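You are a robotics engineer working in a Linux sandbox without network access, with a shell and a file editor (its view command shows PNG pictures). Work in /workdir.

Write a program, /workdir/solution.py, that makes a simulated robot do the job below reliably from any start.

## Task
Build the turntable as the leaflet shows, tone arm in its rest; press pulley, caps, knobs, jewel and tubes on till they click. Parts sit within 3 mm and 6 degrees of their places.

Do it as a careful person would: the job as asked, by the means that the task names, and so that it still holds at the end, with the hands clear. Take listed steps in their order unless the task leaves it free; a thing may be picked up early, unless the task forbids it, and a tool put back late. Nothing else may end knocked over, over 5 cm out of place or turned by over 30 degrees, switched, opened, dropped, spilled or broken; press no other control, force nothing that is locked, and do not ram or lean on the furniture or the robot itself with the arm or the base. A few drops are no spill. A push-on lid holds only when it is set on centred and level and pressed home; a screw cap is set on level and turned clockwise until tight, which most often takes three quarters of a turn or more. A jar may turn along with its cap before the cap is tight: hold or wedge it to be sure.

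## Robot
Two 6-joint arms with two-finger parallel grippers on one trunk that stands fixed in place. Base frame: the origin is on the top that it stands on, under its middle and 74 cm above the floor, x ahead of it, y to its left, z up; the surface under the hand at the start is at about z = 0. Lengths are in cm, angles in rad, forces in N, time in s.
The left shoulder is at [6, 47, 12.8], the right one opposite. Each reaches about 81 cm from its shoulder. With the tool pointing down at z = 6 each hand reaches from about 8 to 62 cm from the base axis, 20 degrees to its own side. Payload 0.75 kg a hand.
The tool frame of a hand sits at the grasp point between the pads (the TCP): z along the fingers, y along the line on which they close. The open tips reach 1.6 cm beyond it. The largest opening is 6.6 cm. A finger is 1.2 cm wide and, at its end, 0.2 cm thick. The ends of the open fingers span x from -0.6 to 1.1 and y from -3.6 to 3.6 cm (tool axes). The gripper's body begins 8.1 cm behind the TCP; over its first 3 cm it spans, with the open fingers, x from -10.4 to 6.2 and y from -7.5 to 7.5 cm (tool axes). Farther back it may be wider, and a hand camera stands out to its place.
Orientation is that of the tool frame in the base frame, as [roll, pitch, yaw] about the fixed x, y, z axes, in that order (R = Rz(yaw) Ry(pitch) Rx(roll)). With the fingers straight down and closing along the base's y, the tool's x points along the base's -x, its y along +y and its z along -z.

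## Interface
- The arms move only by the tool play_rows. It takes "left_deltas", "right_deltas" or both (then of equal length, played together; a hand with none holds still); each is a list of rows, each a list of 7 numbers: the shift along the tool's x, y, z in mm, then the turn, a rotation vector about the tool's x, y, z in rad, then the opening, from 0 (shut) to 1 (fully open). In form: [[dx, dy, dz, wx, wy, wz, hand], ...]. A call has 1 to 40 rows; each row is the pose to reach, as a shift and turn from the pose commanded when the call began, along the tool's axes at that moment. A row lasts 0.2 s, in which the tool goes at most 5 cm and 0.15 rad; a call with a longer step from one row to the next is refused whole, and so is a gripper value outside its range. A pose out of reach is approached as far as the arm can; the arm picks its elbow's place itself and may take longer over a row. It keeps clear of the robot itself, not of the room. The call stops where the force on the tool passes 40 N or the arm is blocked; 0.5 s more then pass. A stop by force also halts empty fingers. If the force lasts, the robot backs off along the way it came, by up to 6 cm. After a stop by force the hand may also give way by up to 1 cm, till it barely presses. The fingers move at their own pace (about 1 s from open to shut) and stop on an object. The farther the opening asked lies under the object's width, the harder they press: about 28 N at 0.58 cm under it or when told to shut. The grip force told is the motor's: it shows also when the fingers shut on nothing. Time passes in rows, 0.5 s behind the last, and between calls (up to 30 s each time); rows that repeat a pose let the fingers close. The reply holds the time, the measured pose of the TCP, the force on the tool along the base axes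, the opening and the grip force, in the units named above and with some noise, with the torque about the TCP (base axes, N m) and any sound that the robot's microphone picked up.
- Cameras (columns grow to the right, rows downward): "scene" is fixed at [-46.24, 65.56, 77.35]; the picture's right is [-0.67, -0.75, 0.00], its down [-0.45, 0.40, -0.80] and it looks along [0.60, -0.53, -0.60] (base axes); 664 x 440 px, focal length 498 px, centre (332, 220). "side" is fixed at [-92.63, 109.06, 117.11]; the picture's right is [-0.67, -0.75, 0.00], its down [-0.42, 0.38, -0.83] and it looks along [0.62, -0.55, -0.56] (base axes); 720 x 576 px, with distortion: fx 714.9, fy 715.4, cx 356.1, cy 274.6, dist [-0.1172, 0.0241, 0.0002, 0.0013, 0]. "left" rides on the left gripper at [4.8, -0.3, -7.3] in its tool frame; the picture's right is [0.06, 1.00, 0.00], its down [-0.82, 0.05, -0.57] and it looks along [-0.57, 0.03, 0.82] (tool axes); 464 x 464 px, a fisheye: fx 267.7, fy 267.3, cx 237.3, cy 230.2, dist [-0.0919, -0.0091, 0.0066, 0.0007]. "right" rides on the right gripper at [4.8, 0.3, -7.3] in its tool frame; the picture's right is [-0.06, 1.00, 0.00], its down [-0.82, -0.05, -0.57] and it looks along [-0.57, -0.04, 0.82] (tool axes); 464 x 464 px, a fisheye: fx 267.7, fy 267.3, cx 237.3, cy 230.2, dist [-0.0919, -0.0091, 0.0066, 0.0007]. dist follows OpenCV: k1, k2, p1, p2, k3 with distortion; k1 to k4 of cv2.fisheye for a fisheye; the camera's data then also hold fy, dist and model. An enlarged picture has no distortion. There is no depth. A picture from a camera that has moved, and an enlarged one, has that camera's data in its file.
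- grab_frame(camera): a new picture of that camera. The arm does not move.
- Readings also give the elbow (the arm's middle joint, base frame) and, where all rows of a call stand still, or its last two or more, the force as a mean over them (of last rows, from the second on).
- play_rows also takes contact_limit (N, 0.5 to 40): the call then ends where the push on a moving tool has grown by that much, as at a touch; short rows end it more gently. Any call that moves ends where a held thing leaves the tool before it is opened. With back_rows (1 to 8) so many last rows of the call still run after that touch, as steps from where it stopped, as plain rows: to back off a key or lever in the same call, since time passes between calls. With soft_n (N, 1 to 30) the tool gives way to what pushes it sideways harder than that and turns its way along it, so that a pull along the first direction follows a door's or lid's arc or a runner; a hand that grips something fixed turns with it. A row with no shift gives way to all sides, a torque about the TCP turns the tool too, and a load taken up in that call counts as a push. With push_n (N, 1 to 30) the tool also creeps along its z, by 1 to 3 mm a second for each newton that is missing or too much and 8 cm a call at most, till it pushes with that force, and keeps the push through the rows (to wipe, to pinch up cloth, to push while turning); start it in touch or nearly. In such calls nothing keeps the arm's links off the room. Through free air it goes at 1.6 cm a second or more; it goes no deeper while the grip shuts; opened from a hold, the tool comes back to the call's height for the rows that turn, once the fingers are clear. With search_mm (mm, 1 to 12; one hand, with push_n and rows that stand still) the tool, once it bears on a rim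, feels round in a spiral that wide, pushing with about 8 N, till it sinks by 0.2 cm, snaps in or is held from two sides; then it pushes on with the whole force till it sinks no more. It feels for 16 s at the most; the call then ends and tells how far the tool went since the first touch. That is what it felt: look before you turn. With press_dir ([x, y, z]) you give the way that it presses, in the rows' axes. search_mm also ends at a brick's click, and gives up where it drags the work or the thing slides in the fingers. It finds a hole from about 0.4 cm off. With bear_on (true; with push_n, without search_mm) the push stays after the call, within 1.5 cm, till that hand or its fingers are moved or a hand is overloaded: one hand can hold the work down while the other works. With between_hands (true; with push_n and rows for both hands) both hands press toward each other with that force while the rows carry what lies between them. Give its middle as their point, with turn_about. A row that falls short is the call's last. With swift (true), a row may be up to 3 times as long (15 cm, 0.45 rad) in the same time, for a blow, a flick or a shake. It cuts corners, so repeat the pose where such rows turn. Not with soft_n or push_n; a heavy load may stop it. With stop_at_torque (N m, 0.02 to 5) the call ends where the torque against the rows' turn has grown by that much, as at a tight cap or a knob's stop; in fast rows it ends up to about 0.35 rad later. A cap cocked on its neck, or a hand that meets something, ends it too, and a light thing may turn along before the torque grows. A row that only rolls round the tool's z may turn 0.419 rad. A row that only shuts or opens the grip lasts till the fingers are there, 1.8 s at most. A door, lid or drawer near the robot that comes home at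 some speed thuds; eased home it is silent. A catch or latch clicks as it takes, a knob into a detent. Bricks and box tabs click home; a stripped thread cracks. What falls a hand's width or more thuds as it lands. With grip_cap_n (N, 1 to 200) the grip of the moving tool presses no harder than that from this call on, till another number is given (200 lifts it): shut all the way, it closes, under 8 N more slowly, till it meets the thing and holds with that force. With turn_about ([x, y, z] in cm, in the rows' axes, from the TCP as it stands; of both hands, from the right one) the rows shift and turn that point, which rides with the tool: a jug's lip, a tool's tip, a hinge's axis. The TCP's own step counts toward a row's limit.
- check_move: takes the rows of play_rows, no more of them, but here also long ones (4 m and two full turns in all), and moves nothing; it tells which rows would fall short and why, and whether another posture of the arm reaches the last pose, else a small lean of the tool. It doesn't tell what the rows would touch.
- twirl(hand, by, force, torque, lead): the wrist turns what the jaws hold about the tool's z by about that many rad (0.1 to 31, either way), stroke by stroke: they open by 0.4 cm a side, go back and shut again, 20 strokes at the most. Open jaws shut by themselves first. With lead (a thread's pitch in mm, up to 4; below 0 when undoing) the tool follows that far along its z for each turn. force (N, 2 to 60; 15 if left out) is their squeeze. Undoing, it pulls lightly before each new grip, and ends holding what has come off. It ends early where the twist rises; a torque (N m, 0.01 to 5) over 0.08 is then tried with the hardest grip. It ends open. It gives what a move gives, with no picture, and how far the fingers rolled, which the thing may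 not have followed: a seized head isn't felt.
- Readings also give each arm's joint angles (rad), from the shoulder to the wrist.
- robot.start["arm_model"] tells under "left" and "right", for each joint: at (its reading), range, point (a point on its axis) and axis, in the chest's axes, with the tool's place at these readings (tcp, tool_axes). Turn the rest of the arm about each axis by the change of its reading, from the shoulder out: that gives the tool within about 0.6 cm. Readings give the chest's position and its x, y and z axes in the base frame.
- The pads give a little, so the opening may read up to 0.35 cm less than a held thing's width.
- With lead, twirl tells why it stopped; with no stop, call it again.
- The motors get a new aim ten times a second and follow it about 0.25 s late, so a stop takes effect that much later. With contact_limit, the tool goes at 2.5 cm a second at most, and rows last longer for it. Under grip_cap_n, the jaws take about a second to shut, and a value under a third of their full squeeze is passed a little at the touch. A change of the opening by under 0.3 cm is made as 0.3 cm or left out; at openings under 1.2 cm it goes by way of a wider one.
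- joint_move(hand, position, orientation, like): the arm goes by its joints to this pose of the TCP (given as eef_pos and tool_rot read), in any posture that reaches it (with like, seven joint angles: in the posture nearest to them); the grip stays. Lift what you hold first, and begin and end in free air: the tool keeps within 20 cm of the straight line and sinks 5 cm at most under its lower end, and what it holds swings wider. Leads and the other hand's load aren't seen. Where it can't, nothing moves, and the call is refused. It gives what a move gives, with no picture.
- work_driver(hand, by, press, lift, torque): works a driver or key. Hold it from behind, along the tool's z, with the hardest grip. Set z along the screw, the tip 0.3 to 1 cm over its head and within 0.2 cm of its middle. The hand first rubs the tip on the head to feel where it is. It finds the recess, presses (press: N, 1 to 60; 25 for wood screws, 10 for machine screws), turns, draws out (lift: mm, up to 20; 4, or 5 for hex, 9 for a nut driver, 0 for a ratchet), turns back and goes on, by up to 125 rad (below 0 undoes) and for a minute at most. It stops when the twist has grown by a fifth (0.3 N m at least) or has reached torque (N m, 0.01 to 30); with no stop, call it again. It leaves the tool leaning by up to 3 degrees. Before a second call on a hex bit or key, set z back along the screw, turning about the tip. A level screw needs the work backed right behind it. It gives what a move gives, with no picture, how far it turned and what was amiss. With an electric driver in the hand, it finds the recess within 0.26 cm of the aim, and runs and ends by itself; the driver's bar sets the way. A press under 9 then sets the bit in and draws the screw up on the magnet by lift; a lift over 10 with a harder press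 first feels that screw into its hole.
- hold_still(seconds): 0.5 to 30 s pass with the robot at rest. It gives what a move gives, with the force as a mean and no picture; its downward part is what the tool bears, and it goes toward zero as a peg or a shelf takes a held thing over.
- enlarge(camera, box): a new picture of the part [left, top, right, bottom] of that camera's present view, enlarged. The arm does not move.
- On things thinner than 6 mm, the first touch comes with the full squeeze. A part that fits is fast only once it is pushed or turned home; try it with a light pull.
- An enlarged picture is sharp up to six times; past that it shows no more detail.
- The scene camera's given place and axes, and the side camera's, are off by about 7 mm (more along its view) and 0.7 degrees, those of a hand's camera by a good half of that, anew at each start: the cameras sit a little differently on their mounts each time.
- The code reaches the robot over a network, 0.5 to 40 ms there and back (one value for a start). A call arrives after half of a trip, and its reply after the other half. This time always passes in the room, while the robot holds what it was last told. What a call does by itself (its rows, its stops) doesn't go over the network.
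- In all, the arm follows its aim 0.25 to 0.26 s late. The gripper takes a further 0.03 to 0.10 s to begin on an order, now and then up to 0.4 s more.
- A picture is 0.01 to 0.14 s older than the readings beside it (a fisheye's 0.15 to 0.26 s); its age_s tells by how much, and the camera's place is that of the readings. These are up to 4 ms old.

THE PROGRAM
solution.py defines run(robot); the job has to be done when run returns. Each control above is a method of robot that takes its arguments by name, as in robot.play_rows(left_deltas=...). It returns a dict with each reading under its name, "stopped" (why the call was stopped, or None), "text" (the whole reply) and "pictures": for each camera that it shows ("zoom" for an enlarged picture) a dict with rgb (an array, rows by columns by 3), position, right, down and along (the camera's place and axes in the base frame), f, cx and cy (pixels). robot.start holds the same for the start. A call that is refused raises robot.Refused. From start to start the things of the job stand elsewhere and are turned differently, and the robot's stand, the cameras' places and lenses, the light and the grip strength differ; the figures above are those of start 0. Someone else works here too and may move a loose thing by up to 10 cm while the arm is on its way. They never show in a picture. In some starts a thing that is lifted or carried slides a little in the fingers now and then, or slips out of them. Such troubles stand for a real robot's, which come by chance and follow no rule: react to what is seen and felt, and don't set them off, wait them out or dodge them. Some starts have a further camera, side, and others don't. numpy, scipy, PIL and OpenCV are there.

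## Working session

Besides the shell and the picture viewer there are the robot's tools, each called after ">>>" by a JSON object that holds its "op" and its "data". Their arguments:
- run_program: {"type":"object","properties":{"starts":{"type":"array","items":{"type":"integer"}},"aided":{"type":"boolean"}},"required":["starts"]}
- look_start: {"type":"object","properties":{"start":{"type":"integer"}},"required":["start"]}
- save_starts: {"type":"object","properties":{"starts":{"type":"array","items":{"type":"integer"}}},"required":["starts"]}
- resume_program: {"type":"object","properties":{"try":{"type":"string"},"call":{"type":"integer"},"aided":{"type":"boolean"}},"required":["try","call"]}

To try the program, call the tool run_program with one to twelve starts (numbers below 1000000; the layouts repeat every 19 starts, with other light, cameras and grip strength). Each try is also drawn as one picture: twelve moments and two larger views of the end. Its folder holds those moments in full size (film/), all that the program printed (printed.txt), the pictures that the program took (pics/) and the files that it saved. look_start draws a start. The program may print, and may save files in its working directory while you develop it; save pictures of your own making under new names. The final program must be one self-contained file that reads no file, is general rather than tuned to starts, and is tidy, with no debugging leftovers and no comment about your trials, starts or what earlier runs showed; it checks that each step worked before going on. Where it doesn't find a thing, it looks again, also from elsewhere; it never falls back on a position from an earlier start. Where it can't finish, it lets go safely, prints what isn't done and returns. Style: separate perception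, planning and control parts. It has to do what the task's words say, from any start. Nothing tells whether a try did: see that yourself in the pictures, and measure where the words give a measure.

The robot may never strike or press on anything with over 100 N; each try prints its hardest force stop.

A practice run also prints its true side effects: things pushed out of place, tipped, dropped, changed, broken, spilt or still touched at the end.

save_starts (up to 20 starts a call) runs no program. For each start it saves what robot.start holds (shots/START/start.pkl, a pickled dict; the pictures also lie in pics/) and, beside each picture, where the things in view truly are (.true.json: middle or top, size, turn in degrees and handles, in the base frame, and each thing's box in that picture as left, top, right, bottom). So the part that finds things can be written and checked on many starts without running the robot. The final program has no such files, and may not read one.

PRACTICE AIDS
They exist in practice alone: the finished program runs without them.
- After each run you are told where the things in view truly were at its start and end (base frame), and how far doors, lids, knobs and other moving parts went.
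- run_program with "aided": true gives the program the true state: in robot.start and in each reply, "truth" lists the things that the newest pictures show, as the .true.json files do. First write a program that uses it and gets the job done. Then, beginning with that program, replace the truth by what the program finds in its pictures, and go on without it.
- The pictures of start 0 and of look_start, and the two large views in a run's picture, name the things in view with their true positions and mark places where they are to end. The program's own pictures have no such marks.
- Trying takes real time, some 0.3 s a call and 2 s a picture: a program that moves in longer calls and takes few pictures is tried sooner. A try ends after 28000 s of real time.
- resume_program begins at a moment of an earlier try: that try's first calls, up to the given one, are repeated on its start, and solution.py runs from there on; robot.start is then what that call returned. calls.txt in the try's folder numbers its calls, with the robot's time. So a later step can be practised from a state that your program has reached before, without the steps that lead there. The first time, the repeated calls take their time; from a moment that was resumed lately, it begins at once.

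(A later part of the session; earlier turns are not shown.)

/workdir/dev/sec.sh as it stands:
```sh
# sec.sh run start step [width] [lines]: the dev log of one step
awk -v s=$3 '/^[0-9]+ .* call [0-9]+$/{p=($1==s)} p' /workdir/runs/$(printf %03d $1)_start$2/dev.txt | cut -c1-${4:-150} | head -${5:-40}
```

>>> {"op": "run_program", "data": {"starts": [48,49,50,51,52,53,54,55,56,57,58,59]}}

```text
start 48: the program ran to its end; ended at 1036 s after 537 calls; force stops 0; side effects: none; picture: runs/041_start48/film.png
truly, at the start (base frame, cm): turntable plinth middle [35.0, 9.7, 5.5], turned -91.0 degrees; motor middle [11.8, 17.0, 2.3], turned -18.0 degrees; idler wheel middle [32.6, 51.1, 0.5], turned -177.0 degrees; thrust bearing middle [41.5, 52.7, 0.6], turned -170.0 degrees; drive drum middle [6.2, 29.0, 1.3], turned 7.0 degrees; platter middle [37.4, 38.4, 1.9], turned 93.0 degrees; counterweight middle [11.6, -28.4, 0.7], turned 28.0 degrees; arm rest middle [20.1, 3.9, 2.9], turned -165.0 degrees; arm pillar middle [20.5, -41.4, 2.9], turned 140.0 degrees; capacitor middle [24.8, -31.2, 1.9], turned -32.0 degrees; tone arm middle [52.5, -19.2, 1.6], turned 36.0 degrees; motor pulley middle [33.3, -16.6, 0.7], turned -76.0 degrees; idler cap middle [14.6, -6.6, 0.6], turned 40.0 degrees; spindle cap middle [19.3, -1.5, 0.7], turned 114.0 degrees; lamp jewel middle [41.9, -27.0, 0.7], turned -130.0 degrees; plain knob middle [33.5, -10.9, 0.9], turned 91.0 degrees
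truly, at the end (base frame, cm): turntable plinth middle [35.0, 9.6, 5.5], turned -91.0 degrees; motor middle [35.7, 22.3, 4.5], turned 15.0 degrees; idler wheel middle [37.6, 20.7, 6.5], turned 91.0 degrees; thrust bearing middle [35.6, 16.6, 5.2], turned 99.0 degrees; drive drum middle [35.7, 16.6, 7.0], turned 21.0 degrees; platter middle [35.6, 16.6, 8.1], turned 60.0 degrees; counterweight middle [43.8, 3.1, 11.0], turned 163.0 degrees; arm rest middle [31.4, 3.5, 7.5], turned -91.0 degrees; arm pillar middle [40.4, 3.3, 7.5], turned -29.0 degrees; capacitor middle [43.7, 8.3, 6.5], turned -5.0 degrees; tone arm middle [34.9, 3.5, 10.1], turned -93.0 degrees; motor pulley middle [35.7, 22.3, 6.5], turned 21.0 degrees; idler cap middle [37.6, 20.7, 7.5], turned 22.0 degrees; spindle cap middle [35.6, 16.6, 10.8], turned 143.0 degrees; lamp jewel middle [26.0, 7.9, 5.5], turned -71.0 degrees; plain knob middle [26.6, -4.1, 5.7], turned 59.0 degrees
The turntable is built.

start 49: the program ran to its end; ended at 957 s after 505 calls; force stops 0; side effects: none; picture: runs/041_start49/film.png
truly, at the start (base frame, cm): turntable plinth middle [33.9, 8.2, 5.5], turned -96.0 degrees; motor middle [29.7, 44.0, 2.3], turned -75.0 degrees; idler wheel middle [5.2, 25.9, 0.5], turned 177.0 degrees; thrust bearing middle [30.1, 61.6, 0.6], turned -163.0 degrees; drive drum middle [16.0, 23.1, 1.3], turned -11.0 degrees; platter middle [45.5, 43.0, 1.9], turned 70.0 degrees; counterweight middle [40.8, -33.1, 0.7], turned -73.0 degrees; arm rest middle [13.7, -15.3, 2.9], turned -127.0 degrees; arm pillar middle [27.6, -24.1, 2.9], turned -119.0 degrees; capacitor middle [10.1, -10.9, 1.9], turned 73.0 degrees; tone arm middle [34.0, -14.0, 1.6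], turned -94.0 degrees; motor pulley middle [9.0, -20.1, 0.7], turned -55.0 degrees; idler cap middle [48.1, -19.8, 0.6], turned -132.0 degrees; spindle cap middle [41.8, -19.8, 0.7], turned -116.0 degrees; lamp jewel middle [9.6, -25.2, 0.7], turned -22.0 degrees; plain knob middle [8.3, -5.3, 0.9], turned 94.0 degrees
truly, at the end (base frame, cm): turntable plinth middle [33.9, 8.1, 5.5], turned -96.0 degrees; motor middle [35.7, 20.8, 4.5], turned -141.0 degrees; idler wheel middle [37.5, 18.9, 6.5], turned -174.0 degrees; drive drum middle [35.1, 15.0, 7.0], turned -33.0 degrees; platter middle [35.1, 15.0, 8.1], turned 18.0 degrees; counterweight middle [41.9, 1.0, 11.0], turned -80.0 degrees; arm rest middle [29.7, 2.3, 7.5], turned -96.0 degrees; arm pillar middle [38.6, 1.3, 7.5], turned -111.0 degrees; capacitor middle [42.4, 6.0, 6.5], turned 113.0 degrees; tone arm middle [33.2, 2.0, 10.1], turned -97.0 degrees; motor pulley middle [35.7, 20.8, 6.5], turned -61.0 degrees; idler cap middle [37.5, 18.9, 7.5], turned 177.0 degrees; spindle cap middle [35.1, 15.0, 10.8], turned -46.0 degrees; lamp jewel middle [24.7, 7.3, 5.5], turned -88.0 degrees; plain knob middle [27.2, 23.8, 5.7], turned 88.0 degrees; plain knob middle [24.2, -4.7, 5.7], turned -96.0 degrees
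The turntable is built.

start 50: the program ran to its end; ended at 1024 s after 546 calls; force stops 0; side effects: none; picture: runs/041_start50/film.png
truly, at the start (base frame, cm): turntable plinth middle [32.8, 10.2, 5.5], turned -91.0 degrees; motor middle [12.3, 24.0, 2.3], turned 99.0 degrees; idler wheel middle [17.1, 32.8, 0.5], turned 1.0 degrees; thrust bearing middle [25.1, 42.3, 0.6], turned -21.0 degrees; drive drum middle [38.7, 53.8, 1.3], turned 55.0 degrees; platter middle [38.0, 38.5, 1.9], turned -90.0 degrees; counterweight middle [17.2, 3.8, 0.7], turned 102.0 degrees; arm rest middle [43.1, -21.1, 2.9], turned -168.0 degrees; arm pillar middle [25.3, -19.6, 2.9], turned 131.0 degrees; capacitor middle [24.2, -45.7, 1.9], turned -151.0 degrees; tone arm middle [47.3, 12.9, 1.6], turned 180.0 degrees; motor pulley middle [49.2, -1.6, 0.7], turned -137.0 degrees; idler cap middle [16.2, -31.4, 0.6], turned -47.0 degrees; spindle cap middle [40.0, -29.7, 0.7], turned -177.0 degrees; lamp jewel middle [15.4, -10.9, 0.7], turned -164.0 degrees; plain knob middle [32.4, -42.2, 0.9], turned -14.0 degrees
truly, at the end (base frame, cm): turntable plinth middle [32.8, 10.2, 5.5], turned -91.0 degrees; motor middle [33.5, 23.0, 4.5], turned 113.0 degrees; idler wheel middle [35.5, 21.3, 6.5], turned -30.0 degrees; drive drum middle [33.5, 17.2, 7.0], turned -36.0 degrees; platter middle [33.4, 17.2, 8.1], turned -121.0 degrees; counterweight middle [41.5, 3.9, 11.0], turned 131.0 degrees; arm rest middle [29.2, 4.1, 7.5], turned -91.0 degrees; arm pillar middle [38.2, 3.9, 7.5], turned 149.0 degrees; capacitor middle [41.6, 8.8, 6.5], turned -47.0 degrees; tone arm middle [32.7, 4.0, 10.1], turned -91.0 degrees; motor pulley middle [33.5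, 23.0, 6.5], turned -120.0 degrees; idler cap middle [35.5, 21.3, 7.5], turned -20.0 degrees; spindle cap middle [33.5, 17.2, 10.8], turned -103.0 degrees; lamp jewel middle [23.8, 8.6, 5.5], turned -173.0 degrees; plain knob middle [28.8, -3.5, 5.7], turned 31.0 degrees; plain knob middle [24.8, 25.3, 5.7], turned 96.0 degrees
The turntable is built.

start 51: the program ran to its end; ended at 991 s after 522 calls; force stops 0; side effects: none; picture: runs/041_start51/film.png
truly, at the start (base frame, cm): turntable plinth middle [22.1, 5.3, 5.5], turned 101.0 degrees; motor middle [1.6, 20.6, 2.3], turned -151.0 degrees; idler wheel middle [19.0, 32.9, 0.5], turned 161.0 degrees; thrust bearing middle [42.2, 51.7, 0.6], turned 45.0 degrees; drive drum middle [26.5, 53.2, 1.3], turned 121.0 degrees; platter middle [39.2, 36.3, 1.9], turned 98.0 degrees; counterweight middle [40.2, -2.1, 0.7], turned -44.0 degrees; arm rest middle [34.5, -33.8, 2.9], turned -158.0 degrees; arm pillar middle [27.1, -51.3, 2.9], turned 133.0 degrees; capacitor middle [26.9, -36.6, 1.9], turned -137.0 degrees; tone arm middle [47.3, -20.7, 1.6], turned -173.0 degrees; motor pulley middle [22.8, -21.7, 0.7], turned 13.0 degrees; idler cap middle [34.3, -23.5, 0.6], turned 129.0 degrees; spindle cap middle [9.8, -19.8, 0.7], turned 113.0 degrees; lamp jewel middle [19.6, -40.9, 0.7], turned -128.0 degrees; plain knob middle [27.0, -20.1, 0.9], turned -118.0 degrees
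truly, at the end (base frame, cm): turntable plinth middle [22.1, 5.4, 5.5], turned 101.0 degrees; motor middle [24.0, -7.2, 4.5], turned -109.0 degrees; idler wheel middle [21.8, -6.0, 6.5], turned 142.0 degrees; thrust bearing middle [22.9, -1.5, 5.2], turned -49.0 degrees; drive drum middle [22.9, -1.6, 7.0], turned 41.0 degrees; platter middle [22.9, -1.5, 8.1], turned 47.0 degrees; counterweight middle [12.2, 9.8, 11.0], turned -168.0 degrees; arm rest middle [24.3, 12.1, 7.5], turned -79.0 degrees; arm pillar middle [15.5, 10.4, 7.5], turned -128.0 degrees; capacitor middle [13.2, 4.8, 6.5], turned -82.0 degrees; tone arm middle [20.9, 11.4, 10.1], turned 100.0 degrees; motor pulley middle [24.0, -7.2, 6.5], turned 68.0 degrees; idler cap middle [21.8, -6.0, 7.5], turned -175.0 degrees; spindle cap middle [22.9, -1.6, 10.8], turned 93.0 degrees; lamp jewel middle [30.6, 8.9, 5.5], turned 104.0 degrees; plain knob middle [27.5, 20.5, 5.7], turned -92.0 degrees
The turntable is built.

start 52: the program ran to its end; ended at 1014 s after 560 calls; force stops 0; side effects: none; picture: runs/041_start52/film.png
truly, at the start (base frame, cm): turntable plinth middle [31.7, -2.1, 5.5], turned -89.0 degrees; motor middle [23.3, 18.4, 2.3], turned -179.0 degrees; idler wheel middle [14.3, 5.5, 0.5], turned -17.0 degrees; thrust bearing middle [32.3, 18.7, 0.6], turned 39.0 degrees; drive drum middle [28.4, 34.8, 1.3], turned -30.0 degrees; platter middle [48.2, 39.0, 1.9], turned 82.0 degrees; counterweight middle [32.5, -23.4, 0.7], turned 154.0 degrees; arm rest middle [43.0, -26.9, 2.9], turned -3.0 degrees; arm pillar middle [47.6, -13.8, 2.9], turned -141.0 degrees; capacitor middle [26.9, -58.2, 1.9], turned -158.0 degrees; tone arm middle [9.9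, -17.1, 1.6], turned 143.0 degrees; motor pulley middle [32.3, -29.5, 0.7], turned -8.0 degrees; idler cap middle [34.9, -52.9, 0.6], turned 2.0 degrees; spindle cap middle [42.6, -42.6, 0.7], turned -36.0 degrees; lamp jewel middle [4.7, -28.9, 0.7], turned 126.0 degrees; plain knob middle [30.3, -34.7, 0.9], turned -175.0 degrees
truly, at the end (base frame, cm): turntable plinth middle [31.7, -2.2, 5.5], turned -89.0 degrees; motor middle [31.9, 10.6, 4.5], turned -177.0 degrees; idler wheel middle [33.9, 9.0, 6.5], turned -15.0 degrees; thrust bearing middle [32.1, 4.8, 5.2], turned 26.0 degrees; drive drum middle [32.1, 4.9, 7.0], turned -74.0 degrees; platter middle [32.0, 4.9, 8.1], turned 38.0 degrees; counterweight middle [40.6, -8.2, 11.0], turned 111.0 degrees; arm rest middle [28.3, -8.4, 7.5], turned 91.0 degrees; arm pillar middle [37.3, -8.2, 7.5], turned -154.0 degrees; capacitor middle [40.6, -3.2, 6.5], turned -82.0 degrees; tone arm middle [31.8, -8.4, 10.1], turned -88.0 degrees; motor pulley middle [31.9, 10.6, 6.5], turned 22.0 degrees; idler cap middle [33.9, 9.0, 7.5], turned 47.0 degrees; spindle cap middle [32.1, 4.8, 10.8], turned 26.0 degrees; lamp jewel middle [22.7, -4.1, 5.5], turned 126.0 degrees; plain knob middle [23.8, -16.1, 5.7], turned -158.0 degrees
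The turntable is built.

start 53: the program ran to its end; ended at 1024 s after 556 calls; force stops 0; side effects: none; picture: runs/041_start53/film.png
truly, at the start (base frame, cm): turntable plinth middle [30.7, -12.9, 5.5], turned 92.0 degrees; motor middle [2.9, 25.9, 2.3], turned 86.0 degrees; idler wheel middle [13.5, 5.2, 0.5], turned -79.0 degrees; thrust bearing middle [27.5, 36.7, 0.6], turned -47.0 degrees; drive drum middle [13.4, 16.1, 1.3], turned 117.0 degrees; platter middle [38.8, 21.1, 1.9], turned -12.0 degrees; counterweight middle [21.7, -40.8, 0.7], turned -88.0 degrees; arm rest middle [45.8, -29.1, 2.9], turned -42.0 degrees; arm pillar middle [33.5, -56.2, 2.9], turned -6.0 degrees; capacitor middle [42.8, -64.7, 1.9], turned -170.0 degrees; tone arm middle [33.6, -35.0, 1.6], turned -88.0 degrees; motor pulley middle [32.0, -41.1, 0.7], turned -46.0 degrees; idler cap middle [26.8, -40.7, 0.6], turned -77.0 degrees; spindle cap middle [27.4, -54.6, 0.7], turned 123.0 degrees; lamp jewel middle [18.8, -45.9, 0.7], turned 52.0 degrees; plain knob middle [34.7, -49.3, 0.9], turned 173.0 degrees
truly, at the end (base frame, cm): turntable plinth middle [30.7, -13.0, 5.5], turned 92.0 degrees; motor middle [30.7, -25.8, 4.5], turned 28.0 degrees; idler wheel middle [28.7, -24.1, 6.5], turned -48.0 degrees; thrust bearing middle [30.4, -20.0, 5.2], turned -59.0 degrees; drive drum middle [30.5, -20.0, 7.0], turned 74.0 degrees; platter middle [30.4, -20.0, 8.1], turned 62.0 degrees; counterweight middle [21.7, -7.0, 11.0], turned -87.0 degrees; arm rest middle [34.0, -6.7, 7.5], turned -90.0 degrees; arm pillar middle [25.0, -6.9, 7.5], turned 70.0 degrees; capacitor middle [21.9, -12.1, 6.5], turned -78.0 degrees; tone arm middle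 [30.5, -6.7, 10.1], turned 92.0 degrees; motor pulley middle [30.7, -25.8, 6.5], turned -61.0 degrees; idler cap middle [28.7, -24.2, 7.5], turned -1.0 degrees; spindle cap middle [30.5, -20.0, 10.8], turned -175.0 degrees; lamp jewel middle [39.6, -10.9, 5.5], turned 143.0 degrees; plain knob middle [38.4, 1.1, 5.7], turned -141.0 degrees
The turntable is built.

start 54: the program ran to its end; ended at 901 s after 517 calls; force stops 0; side effects: none; picture: runs/041_start54/film.png
truly, at the start (base frame, cm): turntable plinth middle [29.8, -5.7, 5.5], turned 10.0 degrees; motor middle [43.6, 15.0, 2.3], turned 168.0 degrees; idler wheel middle [23.0, 29.8, 0.5], turned 167.0 degrees; thrust bearing middle [19.8, 38.6, 0.6], turned 82.0 degrees; drive drum middle [40.4, 27.2, 1.3], turned -107.0 degrees; platter middle [38.4, 45.6, 1.9], turned -162.0 degrees; counterweight middle [10.1, -35.0, 0.7], turned 123.0 degrees; arm rest middle [33.9, -55.1, 2.9], turned 112.0 degrees; arm pillar middle [5.3, -12.1, 2.9], turned -112.0 degrees; capacitor middle [30.2, -34.1, 1.9], turned -80.0 degrees; tone arm middle [32.3, -23.9, 1.6], turned -92.0 degrees; motor pulley middle [40.2, -27.9, 0.7], turned 68.0 degrees; idler cap middle [49.3, -25.4, 0.6], turned -145.0 degrees; spindle cap middle [53.9, -37.5, 0.7], turned -104.0 degrees; lamp jewel middle [17.9, -26.0, 0.7], turned 89.0 degrees; plain knob middle [29.2, -44.1, 0.9], turned -92.0 degrees
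truly, at the end (base frame, cm): turntable plinth middle [29.8, -5.8, 5.5], turned 10.0 degrees; motor middle [17.1, -7.6, 4.5], turned 72.0 degrees; idler wheel middle [18.5, -5.4, 6.5], turned 57.0 degrees; thrust bearing middle [22.9, -6.5, 5.2], turned -59.0 degrees; drive drum middle [22.9, -6.5, 7.0], turned -128.0 degrees; platter middle [22.8, -6.5, 8.1], turned 116.0 degrees; counterweight middle [34.4, 4.0, 11.0], turned -49.0 degrees; arm rest middle [36.5, -8.1, 7.5], turned -169.0 degrees; arm pillar middle [34.9, 0.8, 7.5], turned -146.0 degrees; capacitor middle [29.4, 3.1, 6.5], turned -116.0 degrees; tone arm middle [35.8, -4.6, 10.1], turned 10.0 degrees; motor pulley middle [17.1, -7.6, 6.5], turned 95.0 degrees; idler cap middle [18.4, -5.4, 7.5], turned -151.0 degrees; spindle cap middle [22.9, -6.5, 10.8], turned -49.0 degrees; lamp jewel middle [33.2, -14.3, 5.5], turned 98.0 degrees; plain knob middle [44.1, -7.0, 5.7], turned -52.0 degrees
The turntable is built.

start 55: the program ran to its end; ended at 1003 s after 539 calls; force stops 0; side effects: none; picture: runs/041_start55/film.png
truly, at the start (base frame, cm): turntable plinth middle [31.7, 7.5, 5.5], turned -95.0 degrees; motor middle [12.1, 22.2, 2.3], turned -43.0 degrees; idler wheel middle [40.3, 56.9, 0.5], turned 82.0 degrees; thrust bearing middle [14.1, 62.2, 0.6], turned -171.0 degrees; drive drum middle [22.2, 36.2, 1.3], turned 59.0 degrees; platter middle [38.6, 39.2, 1.9], turned -86.0 degrees; counterweight middle [19.4, -40.3, 0.7], turned 48.0 degrees; arm rest middle [36.9, -33.2, 2.9], turned -143.0 degrees; arm pillar middle [14.9, -34.2, 2.9], turned 102.0 degrees; capacitor middle [58.4, -22.9, 1.9], turned -48.0 degrees; tone arm middle [36.8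, -17.2, 1.6], turned -96.0 degrees; motor pulley middle [24.6, -41.6, 0.7], turned 45.0 degrees; idler cap middle [11.6, -7.3, 0.6], turned -166.0 degrees; spindle cap middle [51.7, -16.7, 0.7], turned 45.0 degrees; lamp jewel middle [44.0, -32.6, 0.7], turned -40.0 degrees; plain knob middle [50.6, -39.3, 0.9], turned 111.0 degrees
truly, at the end (base frame, cm): turntable plinth middle [31.6, 7.4, 5.5], turned -96.0 degrees; motor middle [33.3, 20.1, 4.5], turned -33.0 degrees; idler wheel middle [35.1, 18.3, 6.5], turned -13.0 degrees; thrust bearing middle [32.8, 14.4, 5.2], turned 50.0 degrees; drive drum middle [32.8, 14.4, 7.0], turned 9.0 degrees; platter middle [32.8, 14.4, 8.1], turned -121.0 degrees; counterweight middle [39.9, 0.4, 11.0], turned -139.0 degrees; arm rest middle [27.5, 1.6, 7.5], turned -95.0 degrees; arm pillar middle [36.5, 0.7, 7.5], turned -22.0 degrees; capacitor middle [40.3, 5.4, 6.5], turned -23.0 degrees; tone arm middle [31.1, 1.3, 10.1], turned -96.0 degrees; motor pulley middle [33.3, 20.1, 6.5], turned 160.0 degrees; idler cap middle [35.1, 18.3, 7.5], turned -171.0 degrees; spindle cap middle [32.8, 14.4, 10.8], turned -171.0 degrees; lamp jewel middle [22.5, 6.5, 5.5], turned -91.0 degrees; plain knob middle [22.1, -5.5, 5.7], turned -178.0 degrees
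The turntable is built.

start 56: the program ran to its end; ended at 1045 s after 595 calls; force stops 0; side effects: none; picture: runs/041_start56/film.png
truly, at the start (base frame, cm): turntable plinth middle [32.0, 8.0, 5.5], turned -90.0 degrees; motor middle [23.2, 38.4, 2.3], turned 164.0 degrees; idler wheel middle [24.8, 57.2, 0.5], turned 166.0 degrees; thrust bearing middle [18.5, 44.2, 0.6], turned 64.0 degrees; drive drum middle [15.6, 18.6, 1.3], turned 78.0 degrees; platter middle [44.4, 41.6, 1.9], turned -93.0 degrees; counterweight middle [10.6, -30.6, 0.7], turned -37.0 degrees; arm rest middle [36.0, -12.8, 2.9], turned -5.0 degrees; arm pillar middle [22.2, -12.5, 2.9], turned 78.0 degrees; capacitor middle [16.7, -29.8, 1.9], turned -21.0 degrees; tone arm middle [43.0, -20.9, 1.6], turned -15.0 degrees; motor pulley middle [27.5, -29.2, 0.7], turned 32.0 degrees; idler cap middle [21.5, -23.8, 0.6], turned -120.0 degrees; spindle cap middle [34.0, -38.5, 0.7], turned -175.0 degrees; lamp jewel middle [55.2, -18.6, 0.7], turned 12.0 degrees; plain knob middle [25.7, -38.1, 0.9], turned 53.0 degrees
truly, at the end (base frame, cm): turntable plinth middle [32.0, 7.9, 5.5], turned -90.0 degrees; motor middle [32.5, 20.8, 4.5], turned 134.0 degrees; idler wheel middle [34.4, 19.1, 6.5], turned 60.0 degrees; thrust bearing middle [32.5, 15.0, 5.2], turned 18.0 degrees; drive drum middle [32.5, 15.0, 7.0], turned 32.0 degrees; platter middle [32.5, 15.0, 8.1], turned -123.0 degrees; counterweight middle [40.7, 1.7, 11.0], turned 84.0 degrees; arm rest middle [28.5, 1.8, 7.5], turned 89.0 degrees; arm pillar middle [37.4, 1.7, 7.5], turned 91.0 degrees; capacitor middle [40.8, 6.7, 6.5], turned -80.0 degrees; tone arm middle [31.9, 1.7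, 10.1], turned -90.0 degrees; motor pulley middle [32.5, 20.8, 6.5], turned 111.0 degrees; idler cap middle [34.4, 19.1, 7.5], turned -91.0 degrees; spindle cap middle [32.5, 14.9, 10.8], turned -56.0 degrees; lamp jewel middle [23.0, 6.2, 5.5], turned -4.0 degrees; plain knob middle [28.2, -5.9, 5.7], turned 82.0 degrees
The turntable is built.

start 57: the program ran to its end; ended at 1107 s after 585 calls; force stops 0; side effects: none; picture: runs/041_start57/film.png
truly, at the start (base frame, cm): turntable plinth middle [18.4, 12.8, 5.5], turned 90.0 degrees; motor middle [17.5, 34.6, 2.3], turned -9.0 degrees; idler wheel middle [24.7, 34.4, 0.5], turned -136.0 degrees; thrust bearing middle [28.4, 52.9, 0.6], turned -111.0 degrees; drive drum middle [19.4, 49.2, 1.3], turned 63.0 degrees; platter middle [51.3, 42.2, 1.9], turned -96.0 degrees; counterweight middle [36.0, 5.9, 0.7], turned 77.0 degrees; arm rest middle [26.9, -30.4, 2.9], turned -171.0 degrees; arm pillar middle [47.6, -10.2, 2.9], turned 26.0 degrees; capacitor middle [47.4, -2.2, 1.9], turned 170.0 degrees; tone arm middle [46.9, -41.3, 1.6], turned 18.0 degrees; motor pulley middle [22.2, -48.4, 0.7], turned 68.0 degrees; idler cap middle [39.7, -10.5, 0.6], turned -20.0 degrees; spindle cap middle [22.2, -39.1, 0.7], turned 119.0 degrees; lamp jewel middle [26.4, -35.9, 0.7], turned 146.0 degrees; plain knob middle [25.7, -7.3, 0.9], turned -2.0 degrees
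truly, at the end (base frame, cm): turntable plinth middle [18.4, 12.9, 5.5], turned 90.0 degrees; motor middle [18.1, 0.0, 4.5], turned -39.0 degrees; idler wheel middle [16.1, 1.7, 6.5], turned -150.0 degrees; drive drum middle [18.0, 5.9, 7.0], turned -13.0 degrees; platter middle [17.9, 5.9, 8.1], turned -171.0 degrees; counterweight middle [9.5, 19.0, 11.0], turned 121.0 degrees; arm rest middle [21.9, 19.1, 7.5], turned -89.0 degrees; arm pillar middle [12.8, 19.0, 7.5], turned -20.0 degrees; capacitor middle [9.6, 14.0, 6.5], turned -153.0 degrees; tone arm middle [18.3, 19.1, 10.1], turned 91.0 degrees; motor pulley middle [18.1, 0.0, 6.5], turned 172.0 degrees; idler cap middle [16.1, 1.7, 7.5], turned 25.0 degrees; spindle cap middle [18.0, 5.9, 10.8], turned -118.0 degrees; lamp jewel middle [27.4, 14.8, 5.5], turned -127.0 degrees; plain knob middle [22.1, 26.7, 5.7], turned -137.0 degrees; plain knob middle [26.5, 26.8, 5.7], turned -110.0 degrees
The turntable is built.

start 58: the program ran to its end; ended at 895 s after 489 calls; force stops 0; side effects: none; picture: runs/041_start58/film.png
truly, at the start (base frame, cm): turntable plinth middle [31.6, -2.3, 5.5], turned -92.0 degrees; motor middle [23.4, 26.9, 2.3], turned -127.0 degrees; idler wheel middle [14.6, 2.2, 0.5], turned 172.0 degrees; thrust bearing middle [16.2, 26.1, 0.6], turned -74.0 degrees; drive drum middle [16.9, 35.8, 1.3], turned 58.0 degrees; platter middle [41.1, 33.9, 1.9], turned -103.0 degrees; counterweight middle [8.5, -15.9, 0.7], turned 97.0 degrees; arm rest middle [55.0, -29.9, 2.9], turned -40.0 degrees; arm pillar middle [35.4, -32.5, 2.9], turned 100.0 degrees; capacitor middle [9.5, -20.4, 1.9], turned 125.0 degrees; tone arm middle [24.4, -40.0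, 1.6], turned -171.0 degrees; motor pulley middle [8.4, -34.3, 0.7], turned 110.0 degrees; idler cap middle [34.4, -51.9, 0.6], turned 56.0 degrees; spindle cap middle [60.2, -29.3, 0.7], turned -126.0 degrees; lamp jewel middle [44.7, -24.7, 0.7], turned 111.0 degrees; plain knob middle [41.3, -29.6, 0.9], turned 76.0 degrees
truly, at the end (base frame, cm): turntable plinth middle [31.6, -2.3, 5.5], turned -93.0 degrees; motor middle [32.6, 10.5, 4.5], turned -144.0 degrees; idler wheel middle [34.5, 8.8, 6.5], turned 174.0 degrees; thrust bearing middle [32.4, 4.7, 5.2], turned -93.0 degrees; drive drum middle [32.4, 4.7, 7.0], turned 25.0 degrees; platter middle [32.4, 4.7, 8.1], turned -151.0 degrees; counterweight middle [40.1, -8.8, 11.0], turned 25.0 degrees; arm rest middle [27.8, -8.3, 7.5], turned 87.0 degrees; arm pillar middle [36.8, -8.7, 7.5], turned 125.0 degrees; capacitor middle [40.3, -3.9, 6.5], turned 32.0 degrees; tone arm middle [31.3, -8.6, 10.1], turned -92.0 degrees; motor pulley middle [32.6, 10.5, 6.5], turned 166.0 degrees; idler cap middle [34.5, 8.7, 7.5], turned 114.0 degrees; spindle cap middle [32.4, 4.7, 10.8], turned 139.0 degrees; lamp jewel middle [22.5, -3.7, 5.5], turned 164.0 degrees; plain knob middle [24.0, 13.0, 5.7], turned 118.0 degrees
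The turntable is built.

start 59: the program ran to its end; ended at 1021 s after 560 calls; force stops 0; side effects: none; picture: runs/041_start59/film.png
truly, at the start (base frame, cm): turntable plinth middle [31.1, -3.8, 5.5], turned -91.0 degrees; motor middle [16.2, 38.2, 2.3], turned 115.0 degrees; idler wheel middle [30.5, 29.4, 0.5], turned 177.0 degrees; thrust bearing middle [17.0, 27.1, 0.6], turned 73.0 degrees; drive drum middle [29.9, 49.8, 1.3], turned -73.0 degrees; platter middle [44.4, 30.3, 1.9], turned -6.0 degrees; counterweight middle [13.4, -3.9, 0.7], turned -110.0 degrees; arm rest middle [33.7, -53.2, 2.9], turned -1.0 degrees; arm pillar middle [19.6, -28.1, 2.9], turned 175.0 degrees; capacitor middle [22.5, -34.9, 1.9], turned -19.0 degrees; tone arm middle [34.2, -24.4, 1.6], turned -91.0 degrees; motor pulley middle [31.7, -38.0, 0.7], turned -148.0 degrees; idler cap middle [36.3, -44.9, 0.6], turned -105.0 degrees; spindle cap middle [37.7, -40.7, 0.7], turned 90.0 degrees; lamp jewel middle [30.2, -46.5, 0.7], turned -111.0 degrees; plain knob middle [38.2, -31.0, 0.9], turned 41.0 degrees
truly, at the end (base frame, cm): turntable plinth middle [31.0, -3.8, 5.5], turned -91.0 degrees; idler wheel middle [33.6, 7.2, 6.5], turned 130.0 degrees; thrust bearing middle [31.6, 3.2, 5.2], turned 57.0 degrees; drive drum middle [31.6, 3.2, 7.0], turned -150.0 degrees; platter middle [31.6, 3.2, 8.1], turned -38.0 degrees; counterweight middle [39.7, -10.3, 11.0], turned -172.0 degrees; arm rest middle [27.4, -9.9, 7.5], turned 89.0 degrees; arm pillar middle [36.3, -10.1, 7.5], turned 158.0 degrees; capacitor middle [39.7, -5.2, 6.5], turned -5.0 degrees; tone arm middle [30.8, -9.9, 10.1], turned -92.0 degrees; motor pulley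 middle [31.8, 8.9, 6.5], turned 47.0 degrees; idler cap middle [33.7, 7.3, 7.5], turned -61.0 degrees; spindle cap middle [31.6, 3.2, 10.8], turned 133.0 degrees; lamp jewel middle [22.0, -5.4, 5.5], turned -22.0 degrees; plain knob middle [23.0, 11.2, 5.7], turned 88.0 degrees; plain knob middle [22.5, -17.4, 5.7], turned -21.0 degrees
The turntable is built.
```

```bash
cd /workdir; grep -E "trying|  !|jump|Stopped|Traceback|left out|verdict|find_again" runs/041_*/dev.txt | cut -c1-200; for s in 48 49 50 51 52 53 54 55 56 57 58 59; do echo -n "$s: clicks $(grep -c CLICK runs/041_start$s/dev.txt) pokes $(grep -c '^ poke' runs/041_start$s/dev.txt) relays $(grep -c relay runs/041_start$s/dev.txt); "; done
```

```text
runs/041_start48/dev.txt:  verdict 1 tube t90 [26.7, -12.3, 1.1]  0.64 0.22 call 50
runs/041_start48/dev.txt:  verdict 2 tube t90 [26.7, -12.3, 1.1]  0.63 0.23 call 54
runs/041_start48/dev.txt:  verdict 1 arm rest t0 [19.6, 3.6, 2.9]  0.5 0.18 call 57
runs/041_start48/dev.txt:  verdict 2 arm rest t0 [19.6, 3.6, 2.9]  0.6 0.19 call 61
runs/041_start48/dev.txt:  verdict 1 motor t0 [6.4, 18.8, 2.4]  0.62 0.21 call 90
runs/041_start48/dev.txt:  verdict 2 motor t0 [6.3, 18.6, 2.4]  0.68 0.26 call 94
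runs/041_start48/dev.txt: search find_again ['motor'] -> [] calls 10
runs/041_start49/dev.txt:  verdict 1 arm rest t0 [14.0, -15.2, 2.9]  0.55 0.19 call 49
runs/041_start49/dev.txt:  verdict 2 arm rest t0 [14.0, -15.2, 2.9]  0.58 0.22 call 53
runs/041_start51/dev.txt:  verdict 1 lamp jewel t0 [22.4, -50.2, 0.7]  0.68 0.2 call 186
runs/041_start51/dev.txt:  verdict 2 lamp jewel t0 [22.5, -50.2, 0.7]  0.68 0.21 call 189
runs/041_start51/dev.txt: search find_again ['lamp jewel'] -> [] calls 9
runs/041_start52/dev.txt:   jump right 187 [0.3, -1.25, 0.08, 0.0, -0.47, 0.43]
runs/041_start52/dev.txt:   ! short 382 pick ached as far as the arm can: row 8 (row 8: the arm would meet the robot's body; short by 0.3 cm and 0.0 rad) | right joints allow a turn about the tool's z
runs/041_start52/dev.txt:tube: the right arm was stopped; trying again
runs/041_start52/dev.txt:   jump right 385 [-0.42, -0.66, -0.89, 0.09, 0.09, 0.17]
runs/041_start52/dev.txt:  verdict 1 tube t90 [18.5, -44.2, 1.0]  0.69 0.26 call 392
runs/041_start52/dev.txt:  verdict 2 tube t90 [18.5, -44.2, 1.1]  0.68 0.27 call 395
runs/041_start52/dev.txt: search find_again ['tube'] -> [] calls 11
runs/041_start52/dev.txt:  verdict 1 arm pillar t0 [47.7, -13.6, 2.9]  0.75 0.44 call 497
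runs/041_start52/dev.txt:  verdict 2 arm pillar t0 [47.7, -13.6, 2.9]  0.71 0.39 call 501
runs/041_start52/dev.txt: search find_again ['arm pillar'] -> [] calls 10
runs/041_start53/dev.txt:platter: the plinth is not where it was; trying again
runs/041_start53/dev.txt:  verdict 1 platter t0 [13.1, 19.3, 2.0]  0.85 0.85 call 437
runs/041_start53/dev.txt:  verdict 2 platter t0 [13.1, 19.3, 2.0]  0.85 0.85 call 441
runs/041_start53/dev.txt: search find_again ['platter'] -> [] calls 12
runs/041_start53/dev.txt:  verdict 1 arm pillar t0 [33.1, -56.7, 2.9]  0.78 0.49 call 504
runs/041_start53/dev.txt:  verdict 2 arm pillar t0 [33.1, -56.7, 2.9]  0.77 0.5 call 507
runs/041_start53/dev.txt: search find_again ['arm pillar'] -> [] calls 9
runs/041_start59/dev.txt:   jump right 195 [0.16, -0.72, 0.26, 0.2, -0.58, -0.23]
runs/041_start59/dev.txt:tube: the plinth is not where it was; trying again
runs/041_start59/dev.txt:  verdict 1 tube t90 [55.1, -46.9, 1.1]  0.61 0.27 call 336
runs/041_start59/dev.txt:  verdict 2 tube t90 [55.4, -46.9, 1.1]  0.66 0.29 call 339
runs/041_start59/dev.txt: search find_again ['tube'] -> [] calls 10
48: clicks 10 pokes 2 relays 4; 49: clicks 10 pokes 1 relays 4; 50: clicks 10 pokes 2 relays 6; 51: clicks 10 pokes 2 relays 2; 52: clicks 10 pokes 2 relays 4; 53: clicks 10 pokes 1 relays 3; 54: clicks 10 pokes 2 relays 1; 55: clicks 10 pokes 2 relays 4; 56: clicks 10 pokes 3 relays 6; 57: clicks 10 pokes 4 relays 7; 58: clicks 10 pokes 2 relays 1; 59: clicks 10 pokes 2 relays 3; 
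```

View /workdir/runs/041_start56/film.png

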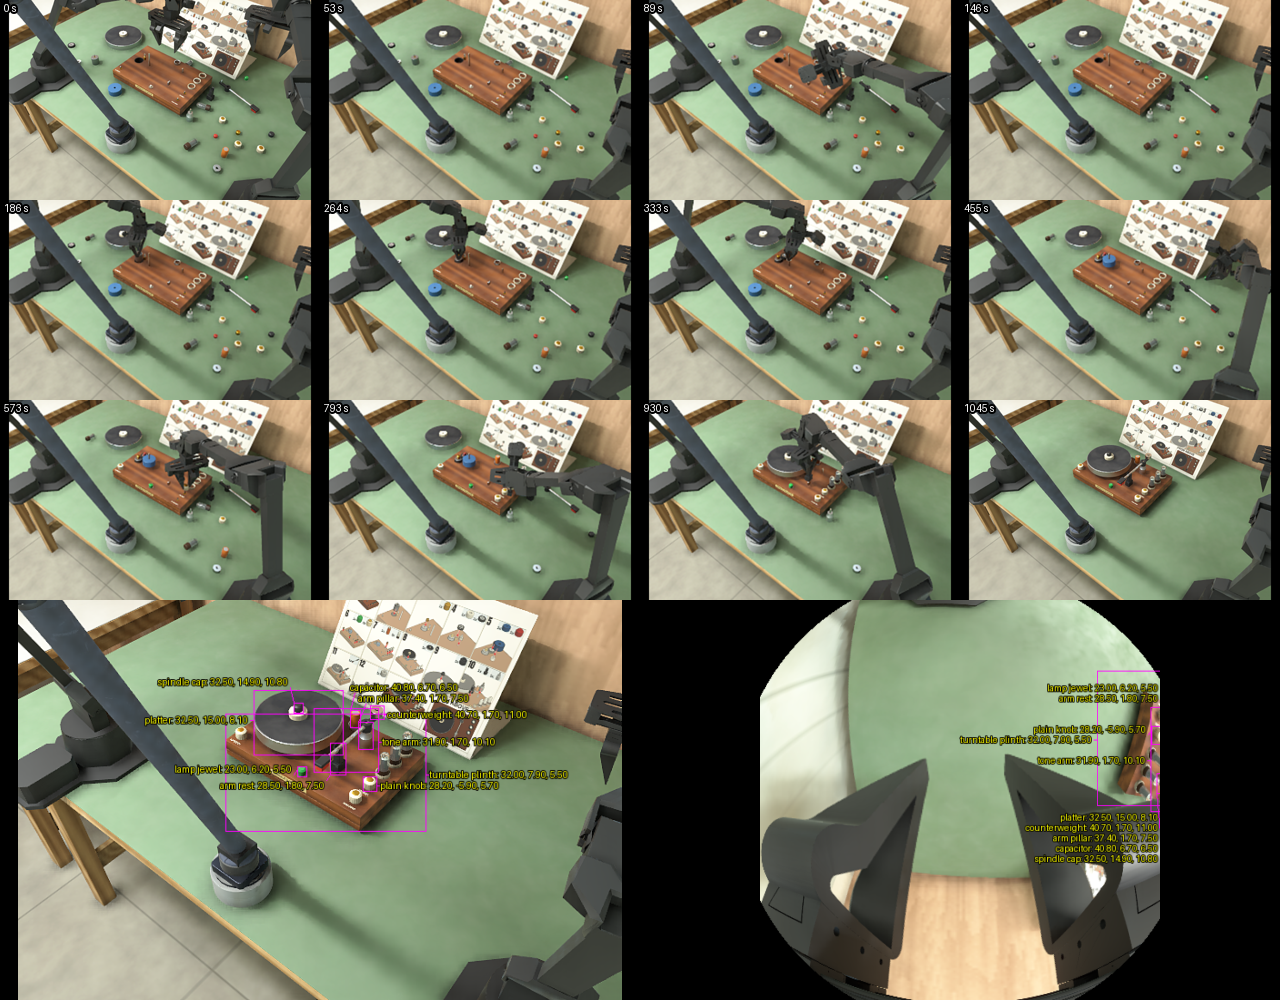

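```bash
cd /workdir && bash dev/sec.sh 41 53 14 200 14; echo; grep -n "plinth is not" -B8 -A3 runs/041_start59/dev.txt | cut -c1-200; echo; grep -n "was stopped" -B8 -A3 runs/041_start52/dev.txt | cut -c1-220; cat src/38_view.py | sed -n 1,200p
```

```text
14 platter call 381
 move  left 0 0 up relay [39.16, 20.57, 1.95] cost 3.32 cpu 1
 hover 0.78 [39.21, 20.46, 2.06]
 held 0.74 [-0.12, 0.06, -0.02] [-0.0, -1.0, -0.0]
 move  right 0 30 up seat [13.07, 18.93, 1.9] cost 2.32 cpu 1
 hover 0.7 [12.98, 19.33, 2.05]
 held 0.67 [-0.09, 0.01, -0.14] [-0.0, -1.0, 0.0]
 down [-0.0, -0.03, 2.81] [2.42, 2.24, 2.12, 2.02] [0.04, 0.17]
 held 0.68 [-0.6, 0.01, 0.23] [0.0, -11.0, -0.0]
platter: the plinth is not where it was; trying again
 held 0.37 [0.13, -0.02, -0.06] [0.0, 2.0, -0.0]
  hint platter t0 [13.0, 19.3, 1.9]  e0.89 c0.99 g0.90=0.92 call 434
  verdict 1 platter t0 [13.1, 19.3, 2.0]  0.85 0.85 call 437
  verdict 2 platter t0 [13.1, 19.3, 2.0]  0.85 0.85 call 441

77- held 0.2 [0.02, -0.02, -0.0] [0.0, 0.0, -0.0]
78- down [0.02, 0.05, 1.55] [0.99, 0.16] [0.0, -0.22]
79- press -4,-5,0 (0,-22,16)  4,6,13 (-1,-23,15)  -5,-6,-4 (0,-22,16)  
80- after 0.65 0.02 [0.0, -0.01, -0.02] [0.0, -0.0, 0.0]
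81-11 tube call 314
82- move  right 0 50 ly seat [54.84, -46.9, 1.09] cost 3.62 cpu 4
83- hover 0.62 [55.04, -46.74, 1.1]
84- held 0.48 [-0.14, 0.13, -0.02] [0.0, 1.0, -0.0]
85:tube: the plinth is not where it was; trying again
86- held 0.55 [0.01, 0.01, -0.01] [-0.0, 0.0, 0.0]
87-  hint tube t90 [54.9, -47.1, 1.1]  e0.41 c0.73 g0.71=0.54 call 332
88-  verdict 1 tube t90 [55.1, -46.9, 1.1]  0.61 0.27 call 336

95- hover 0.57 [6.27, 16.5, 1.03]
96- held 0.45 [0.02, 0.07, 0.01] [0.0, 0.0, -0.0]
97- down [-0.0, -0.07, 1.15] [0.47, 0.12] [-0.02, 0.04]
98- press 0,2,3 (-2,4,12)  2,-3,14 (-8,7,7)  7,-11,17 (-11,8,1) snap 0,2,-4 (-13,5,4)  CLICK
99-13 tube call 378
100- move  right 180 -50 ly relay [18.62, -44.1, 1.07] cost 7.07 cpu 2
101- hover 0.61 [18.5, -44.2, 1.03]
102-   ! short 382 pick ached as far as the arm can: row 8 (row 8: the arm would meet the robot's body; short by 0.3 cm and 0.0 rad) | right joints allow a turn about the tool's z of: [0.0, -1.047] | chest position: [-0.
103:tube: the right arm was stopped; trying again
104-   jump right 385 [-0.42, -0.66, -0.89, 0.09, 0.09, 0.17]
105-  hint tube t90 [18.5, -44.2, 1.1]  e0.49 c0.83 g0.95=0.65 call 389
106-  verdict 1 tube t90 [18.5, -44.2, 1.0]  0.69 0.26 call 392
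# =============================================================================
# Perception: what a hand camera sees of the table
# =============================================================================

TABLE_SPREAD = np.array([0.1, 0.1, 0.7], np.float32)     # how far the table's hue strays from place to place


def hue(rgb):
    """Red and blue against green, and the brightness, all on a log scale."""
    level = np.log(rgb + 6.0)
    return np.stack([level[..., 0] - level[..., 1], level[..., 2] - level[..., 1], level.mean(-1)], -1)


def disc(radius):
    return cv2.getStructuringElement(cv2.MORPH_ELLIPSE, (2 * int(radius) + 1,) * 2)


def widened(mask, radius):
    return cv2.dilate(mask.astype(np.uint8), disc(radius)) > 0


def plane_hits(eye, rays, height=0.0):
    """Where rays meet a level plane; those that do not are cut off far away."""
    return eye + rays * ((height - eye[2]) / np.minimum(rays[..., 2:], -0.02))


def inside(points, area, margin=0.0):
    (x0, x1), (y0, y1) = area
    x, y = points[..., 0], points[..., 1]
    return (x > x0 + margin) & (x < x1 - margin) & (y > y0 + margin) & (y < y1 - margin)


class View:
    """The full picture of a hand's camera, with the arm's readings at that time."""

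    def __init__(self, model, read, opening, picture):
        self.model, self.read, self.opening, self.picture = model, read, opening, picture

    @property
    def side(self):
        return self.model.side

    @property
    def camera(self):
        return self.model.camera_at(self.read)

    @property
    def hand(self):
        """The hand, as a screen in the camera's way."""
        return fingers(round(self.opening, 2)) + HAND_BODY[:1], inverse(self.model.camera)

    def screens(self, solids):
        """The hand and some solids of the base frame, as screens."""
        return [self.hand, (solids, inverse(self.camera))]

    def table_hits(self, stride=1, height=0.0):
        """The points of the table behind a grid of pixels."""
        camera = self.camera
        return plane_hits(camera[:3, 3], self.picture.grid(stride) @ camera[:3, :3].T, height)

    def covered(self, solids, margin):
        """The pixels where any of the solids (in the base frame) show, widened by `margin` pixels."""
        hits = self.table_hits(2)
        mask = hidden_by(solids, self.camera[:3, 3], hits.reshape(-1, 3)).reshape(hits.shape[:2])
        return widened(cv2.resize(mask.astype(np.uint8) * 255, tuple(self.picture.size)) > 127, margin)

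    def clear(self):
        """The pixels that look past the hand."""
        solids, at = self.hand
        return self.picture.shows(10 * self.picture.grid(), 0.0) & ~self.covered(moved(solids, self.camera @ at), 7)

    def table_hue(self):
        """For each pixel, the hue that the bare table has thereabouts."""
        hues = hue(self.picture.smooth)
        bare = self.clear & inside(self.table_hits(), TABLE_AREA, 4.0)
        green = hues[bare & (hues[..., 0] < 0.05) & (hues[..., 1] < -0.08)]
        usual = np.median(green, 0) if len(green) else np.array([-0.15, -0.3, 4.6], np.float32)
        for width in (2.0, 1.0, 0.8):
            near = green[np.linalg.norm((green - usual) / TABLE_SPREAD, axis=1) < width]
            usual = near.mean(0) if len(near) else usual
        local = usual
        for _ in range(2):
            weight = ~widened(~bare | (np.linalg.norm((hues - local) / TABLE_SPREAD, axis=2) > 1), 2)
            weight = np.dstack([weight] * 3).astype(np.float32)
            total, share = (cv2.GaussianBlur(image, (0, 0), 14) for image in (hues * weight, weight))
            local = (total + 0.01 * usual) / (share + 0.01)
        return local

    def hues(self, picture):
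        """The hues of the full picture, or of an enlarged part of it, against that of the table."""
        return hue(picture.smooth) - values_at(self.table_hue, self.picture.project(picture.grid()))

    def odd(self):
        """The pixels that do not look like the bare table."""
        return np.linalg.norm(self.hues(self.picture) / TABLE_SPREAD, axis=2) > 1

    def sample(self, image, points, camera=None):
        """An image of the full picture's size at a grid of points in the base frame; 0 where it shows none."""
        local = apply(inverse(self.camera if camera is None else camera), points)
        pixels = np.where(self.picture.shows(local)[..., None], self.picture.project(local), -10.0)
        return cv2.remap(image.astype(np.float32), pixels.astype(np.float32), None, cv2.INTER_LINEAR)


def level_grid(area, cell, height=0.0):
    """Points of a level plane, in rows along x and columns along y."""
    x, y = (np.arange(low, high, cell) for low, high in area)
    return np.stack(np.broadcast_arrays(x[:, None], y[None, :], height), -1)


def best_placing(votes, grid, pattern, yaws):
    """The score and pose at which `pattern(x, y)` gathers most votes on a level grid."""
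    cell = grid[1, 0, 0] - grid[0, 0, 0]
    x, y = np.meshgrid(*[np.arange(-26.0, 26.01, cell)] * 2, indexing="ij")
    placings = []
    for yaw in yaws:
        c, s = math.cos(yaw), math.sin(yaw)
        scores = cv2.filter2D(votes, -1, pattern(x * c + y * s, y * c - x * s), borderType=cv2.BORDER_CONSTANT)
        best = np.unravel_index(np.argmax(scores), scores.shape)
        placings.append((scores[best] * cell ** 2, pose(grid[best], rot_z(yaw))))
    return max(placings, key=lambda placing: placing[0])


def sight_fingers(view, pictures):
    """Where the fingertips show: the tool's pose in the camera's frame."""
    solids, expected = fingers(round(view.opening, 2))[:2], inverse(view.model.camera)
    start = sweep(pictures[0], solids, expected, 0.9 * pictures[0].scale(expected[:3, 3]), slack=3)[1]
    start = pose(start[:3, 3], expected[:3, :3])
    return fit_edges(pictures, solids, start, firmness(0.35, 0.35), reaches=(12, 8, 5, 3, 2, 2), expected=expected)


def on_table(plinth):
    """A sighted pose of the plinth, set level on the table."""
    return pose((*plinth[:2, 3], DECK_HEIGHT), rot_z(yaw_of(plinth)))


def sight_plinth(view, solids, plinth, doubt, screens=()):
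    """Fit the plinth near the pose `plinth`, which may be off by `doubt` cm."""
    picture, screens = view.picture, [view.hand, *screens]
    expected = inverse(view.camera) @ plinth
    pixels = doubt * picture.scale(expected[:3, 3])
    starts = [expected @ pose(rotation=rot_z(turn)) for turn in np.radians([0, -3, 3, -6, 6]) if abs(turn) < 0.04 * doubt]
    swept = sorted((sweep(picture, solids, start, pixels, screens, slack=3) for start in starts), key=lambda s: -s[0])
    fits = [fit_edges([picture], solids, start, firmness(doubt, 1.5 * doubt), screens, (10, 8, 6, 4, 3, 2, 2))
            for _, start in swept[:2]]
    return max(fits, key=lambda fit: fit.support)


def sight_seat(view, solids, plinth, seat, screens):
    """Fit the plinth from close by, where it is already known within a few millimetres. Returns its pose and the fit."""
    local = pose((*seat.place, 0.0))
    solids, back = moved(solids, inverse(local)), inverse(view.camera)
    expected = back @ plinth @ local
    prior = in_axes(back[:3, :3], firmness((0.7, 0.7, 0.15), (0.3, 0.3, 1.5)))
    start = sweep(view.picture, solids, expected, 1.2 * view.picture.scale(expected[:3, 3]), screens, slack=3)[1]
    fits = [fit_edges([view.picture], solids, at, prior, screens, (10, 7, 5, 3, 2, 2), expected) for at in (start, expected)]
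    fit = max(fits, key=lambda fit: fit.support)
    return view.camera @ fit.pose @ inverse(local), fit


def discover_plinth(view, solids):
    """Look for the plinth's wooden deck anywhere on the table. Returns the best fit."""
    def deck(x, y):
        out = np.maximum(np.abs(x) - 17, np.abs(y) - 11)
        return (out < 0) - 0.5 * ((out > 0) & (out < 4))

    grid = level_grid(((-6.0, 66.0), (-50.0, 50.0)), 0.5, DECK_HEIGHT)
    wood = np.where(view.hues(view.picture)[..., 0] > 0.45, 1.0, -1.0 * ~view.odd)
    at = best_placing(view.sample(wood * view.clear, grid), grid, deck, np.radians(np.arange(0, 180, 4)))[1]
    return max((sight_plinth(view, solids, at @ pose(rotation=rot_z(turn)), 3.0) for turn in (0, math.pi)),
               key=lambda fit: fit.support)


def map_table(world, views):
    """Sets how far the table reaches and where the leaflet stands, from where these views show bare table."""
    def stand_foot(x, y):
        beside = np.maximum(-x, np.abs(y) - 21)
        return (x < 6) * ((beside < 0) - 1.0 * ((beside > 0) & (beside < 3)))

    grid = level_grid(TABLE_AREA, 0.5)
    bare, odd = np.zeros(grid.shape[:2], bool), np.zeros(grid.shape[:2], bool)
    for view in views:
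        steep = unit(view.camera[:3, 3] - grid)[..., 2] > 0.45
        open_to_view = view.clear & ~view.covered(world.things(), 4)
        bare |= steep & (view.sample(open_to_view & ~view.odd, grid) > 0.9)
        odd |= steep & (view.sample(open_to_view & view.odd, grid) > 0.9)
    bare = cv2.morphologyEx(bare.astype(np.uint8), cv2.MORPH_OPEN, disc(3)) > 0
    world.table = tuple((min(low, seen.min(initial=0.0)), max(high, seen.max(initial=0.0)))
                        for (low, high), seen in zip(SAFE_AREA, grid[bare].T))
    votes = np.where(bare, -1.0, odd) * inside(grid, ((38.0, world.table[0][1] - 2), world.table[1]))
    score, at = best_placing(votes.astype(np.float32), grid, stand_foot, np.radians(np.arange(-12, 12.1, 1.0)))
    if score > 280:
        world.stand = LEAFLET_STAND.moved(at)
```

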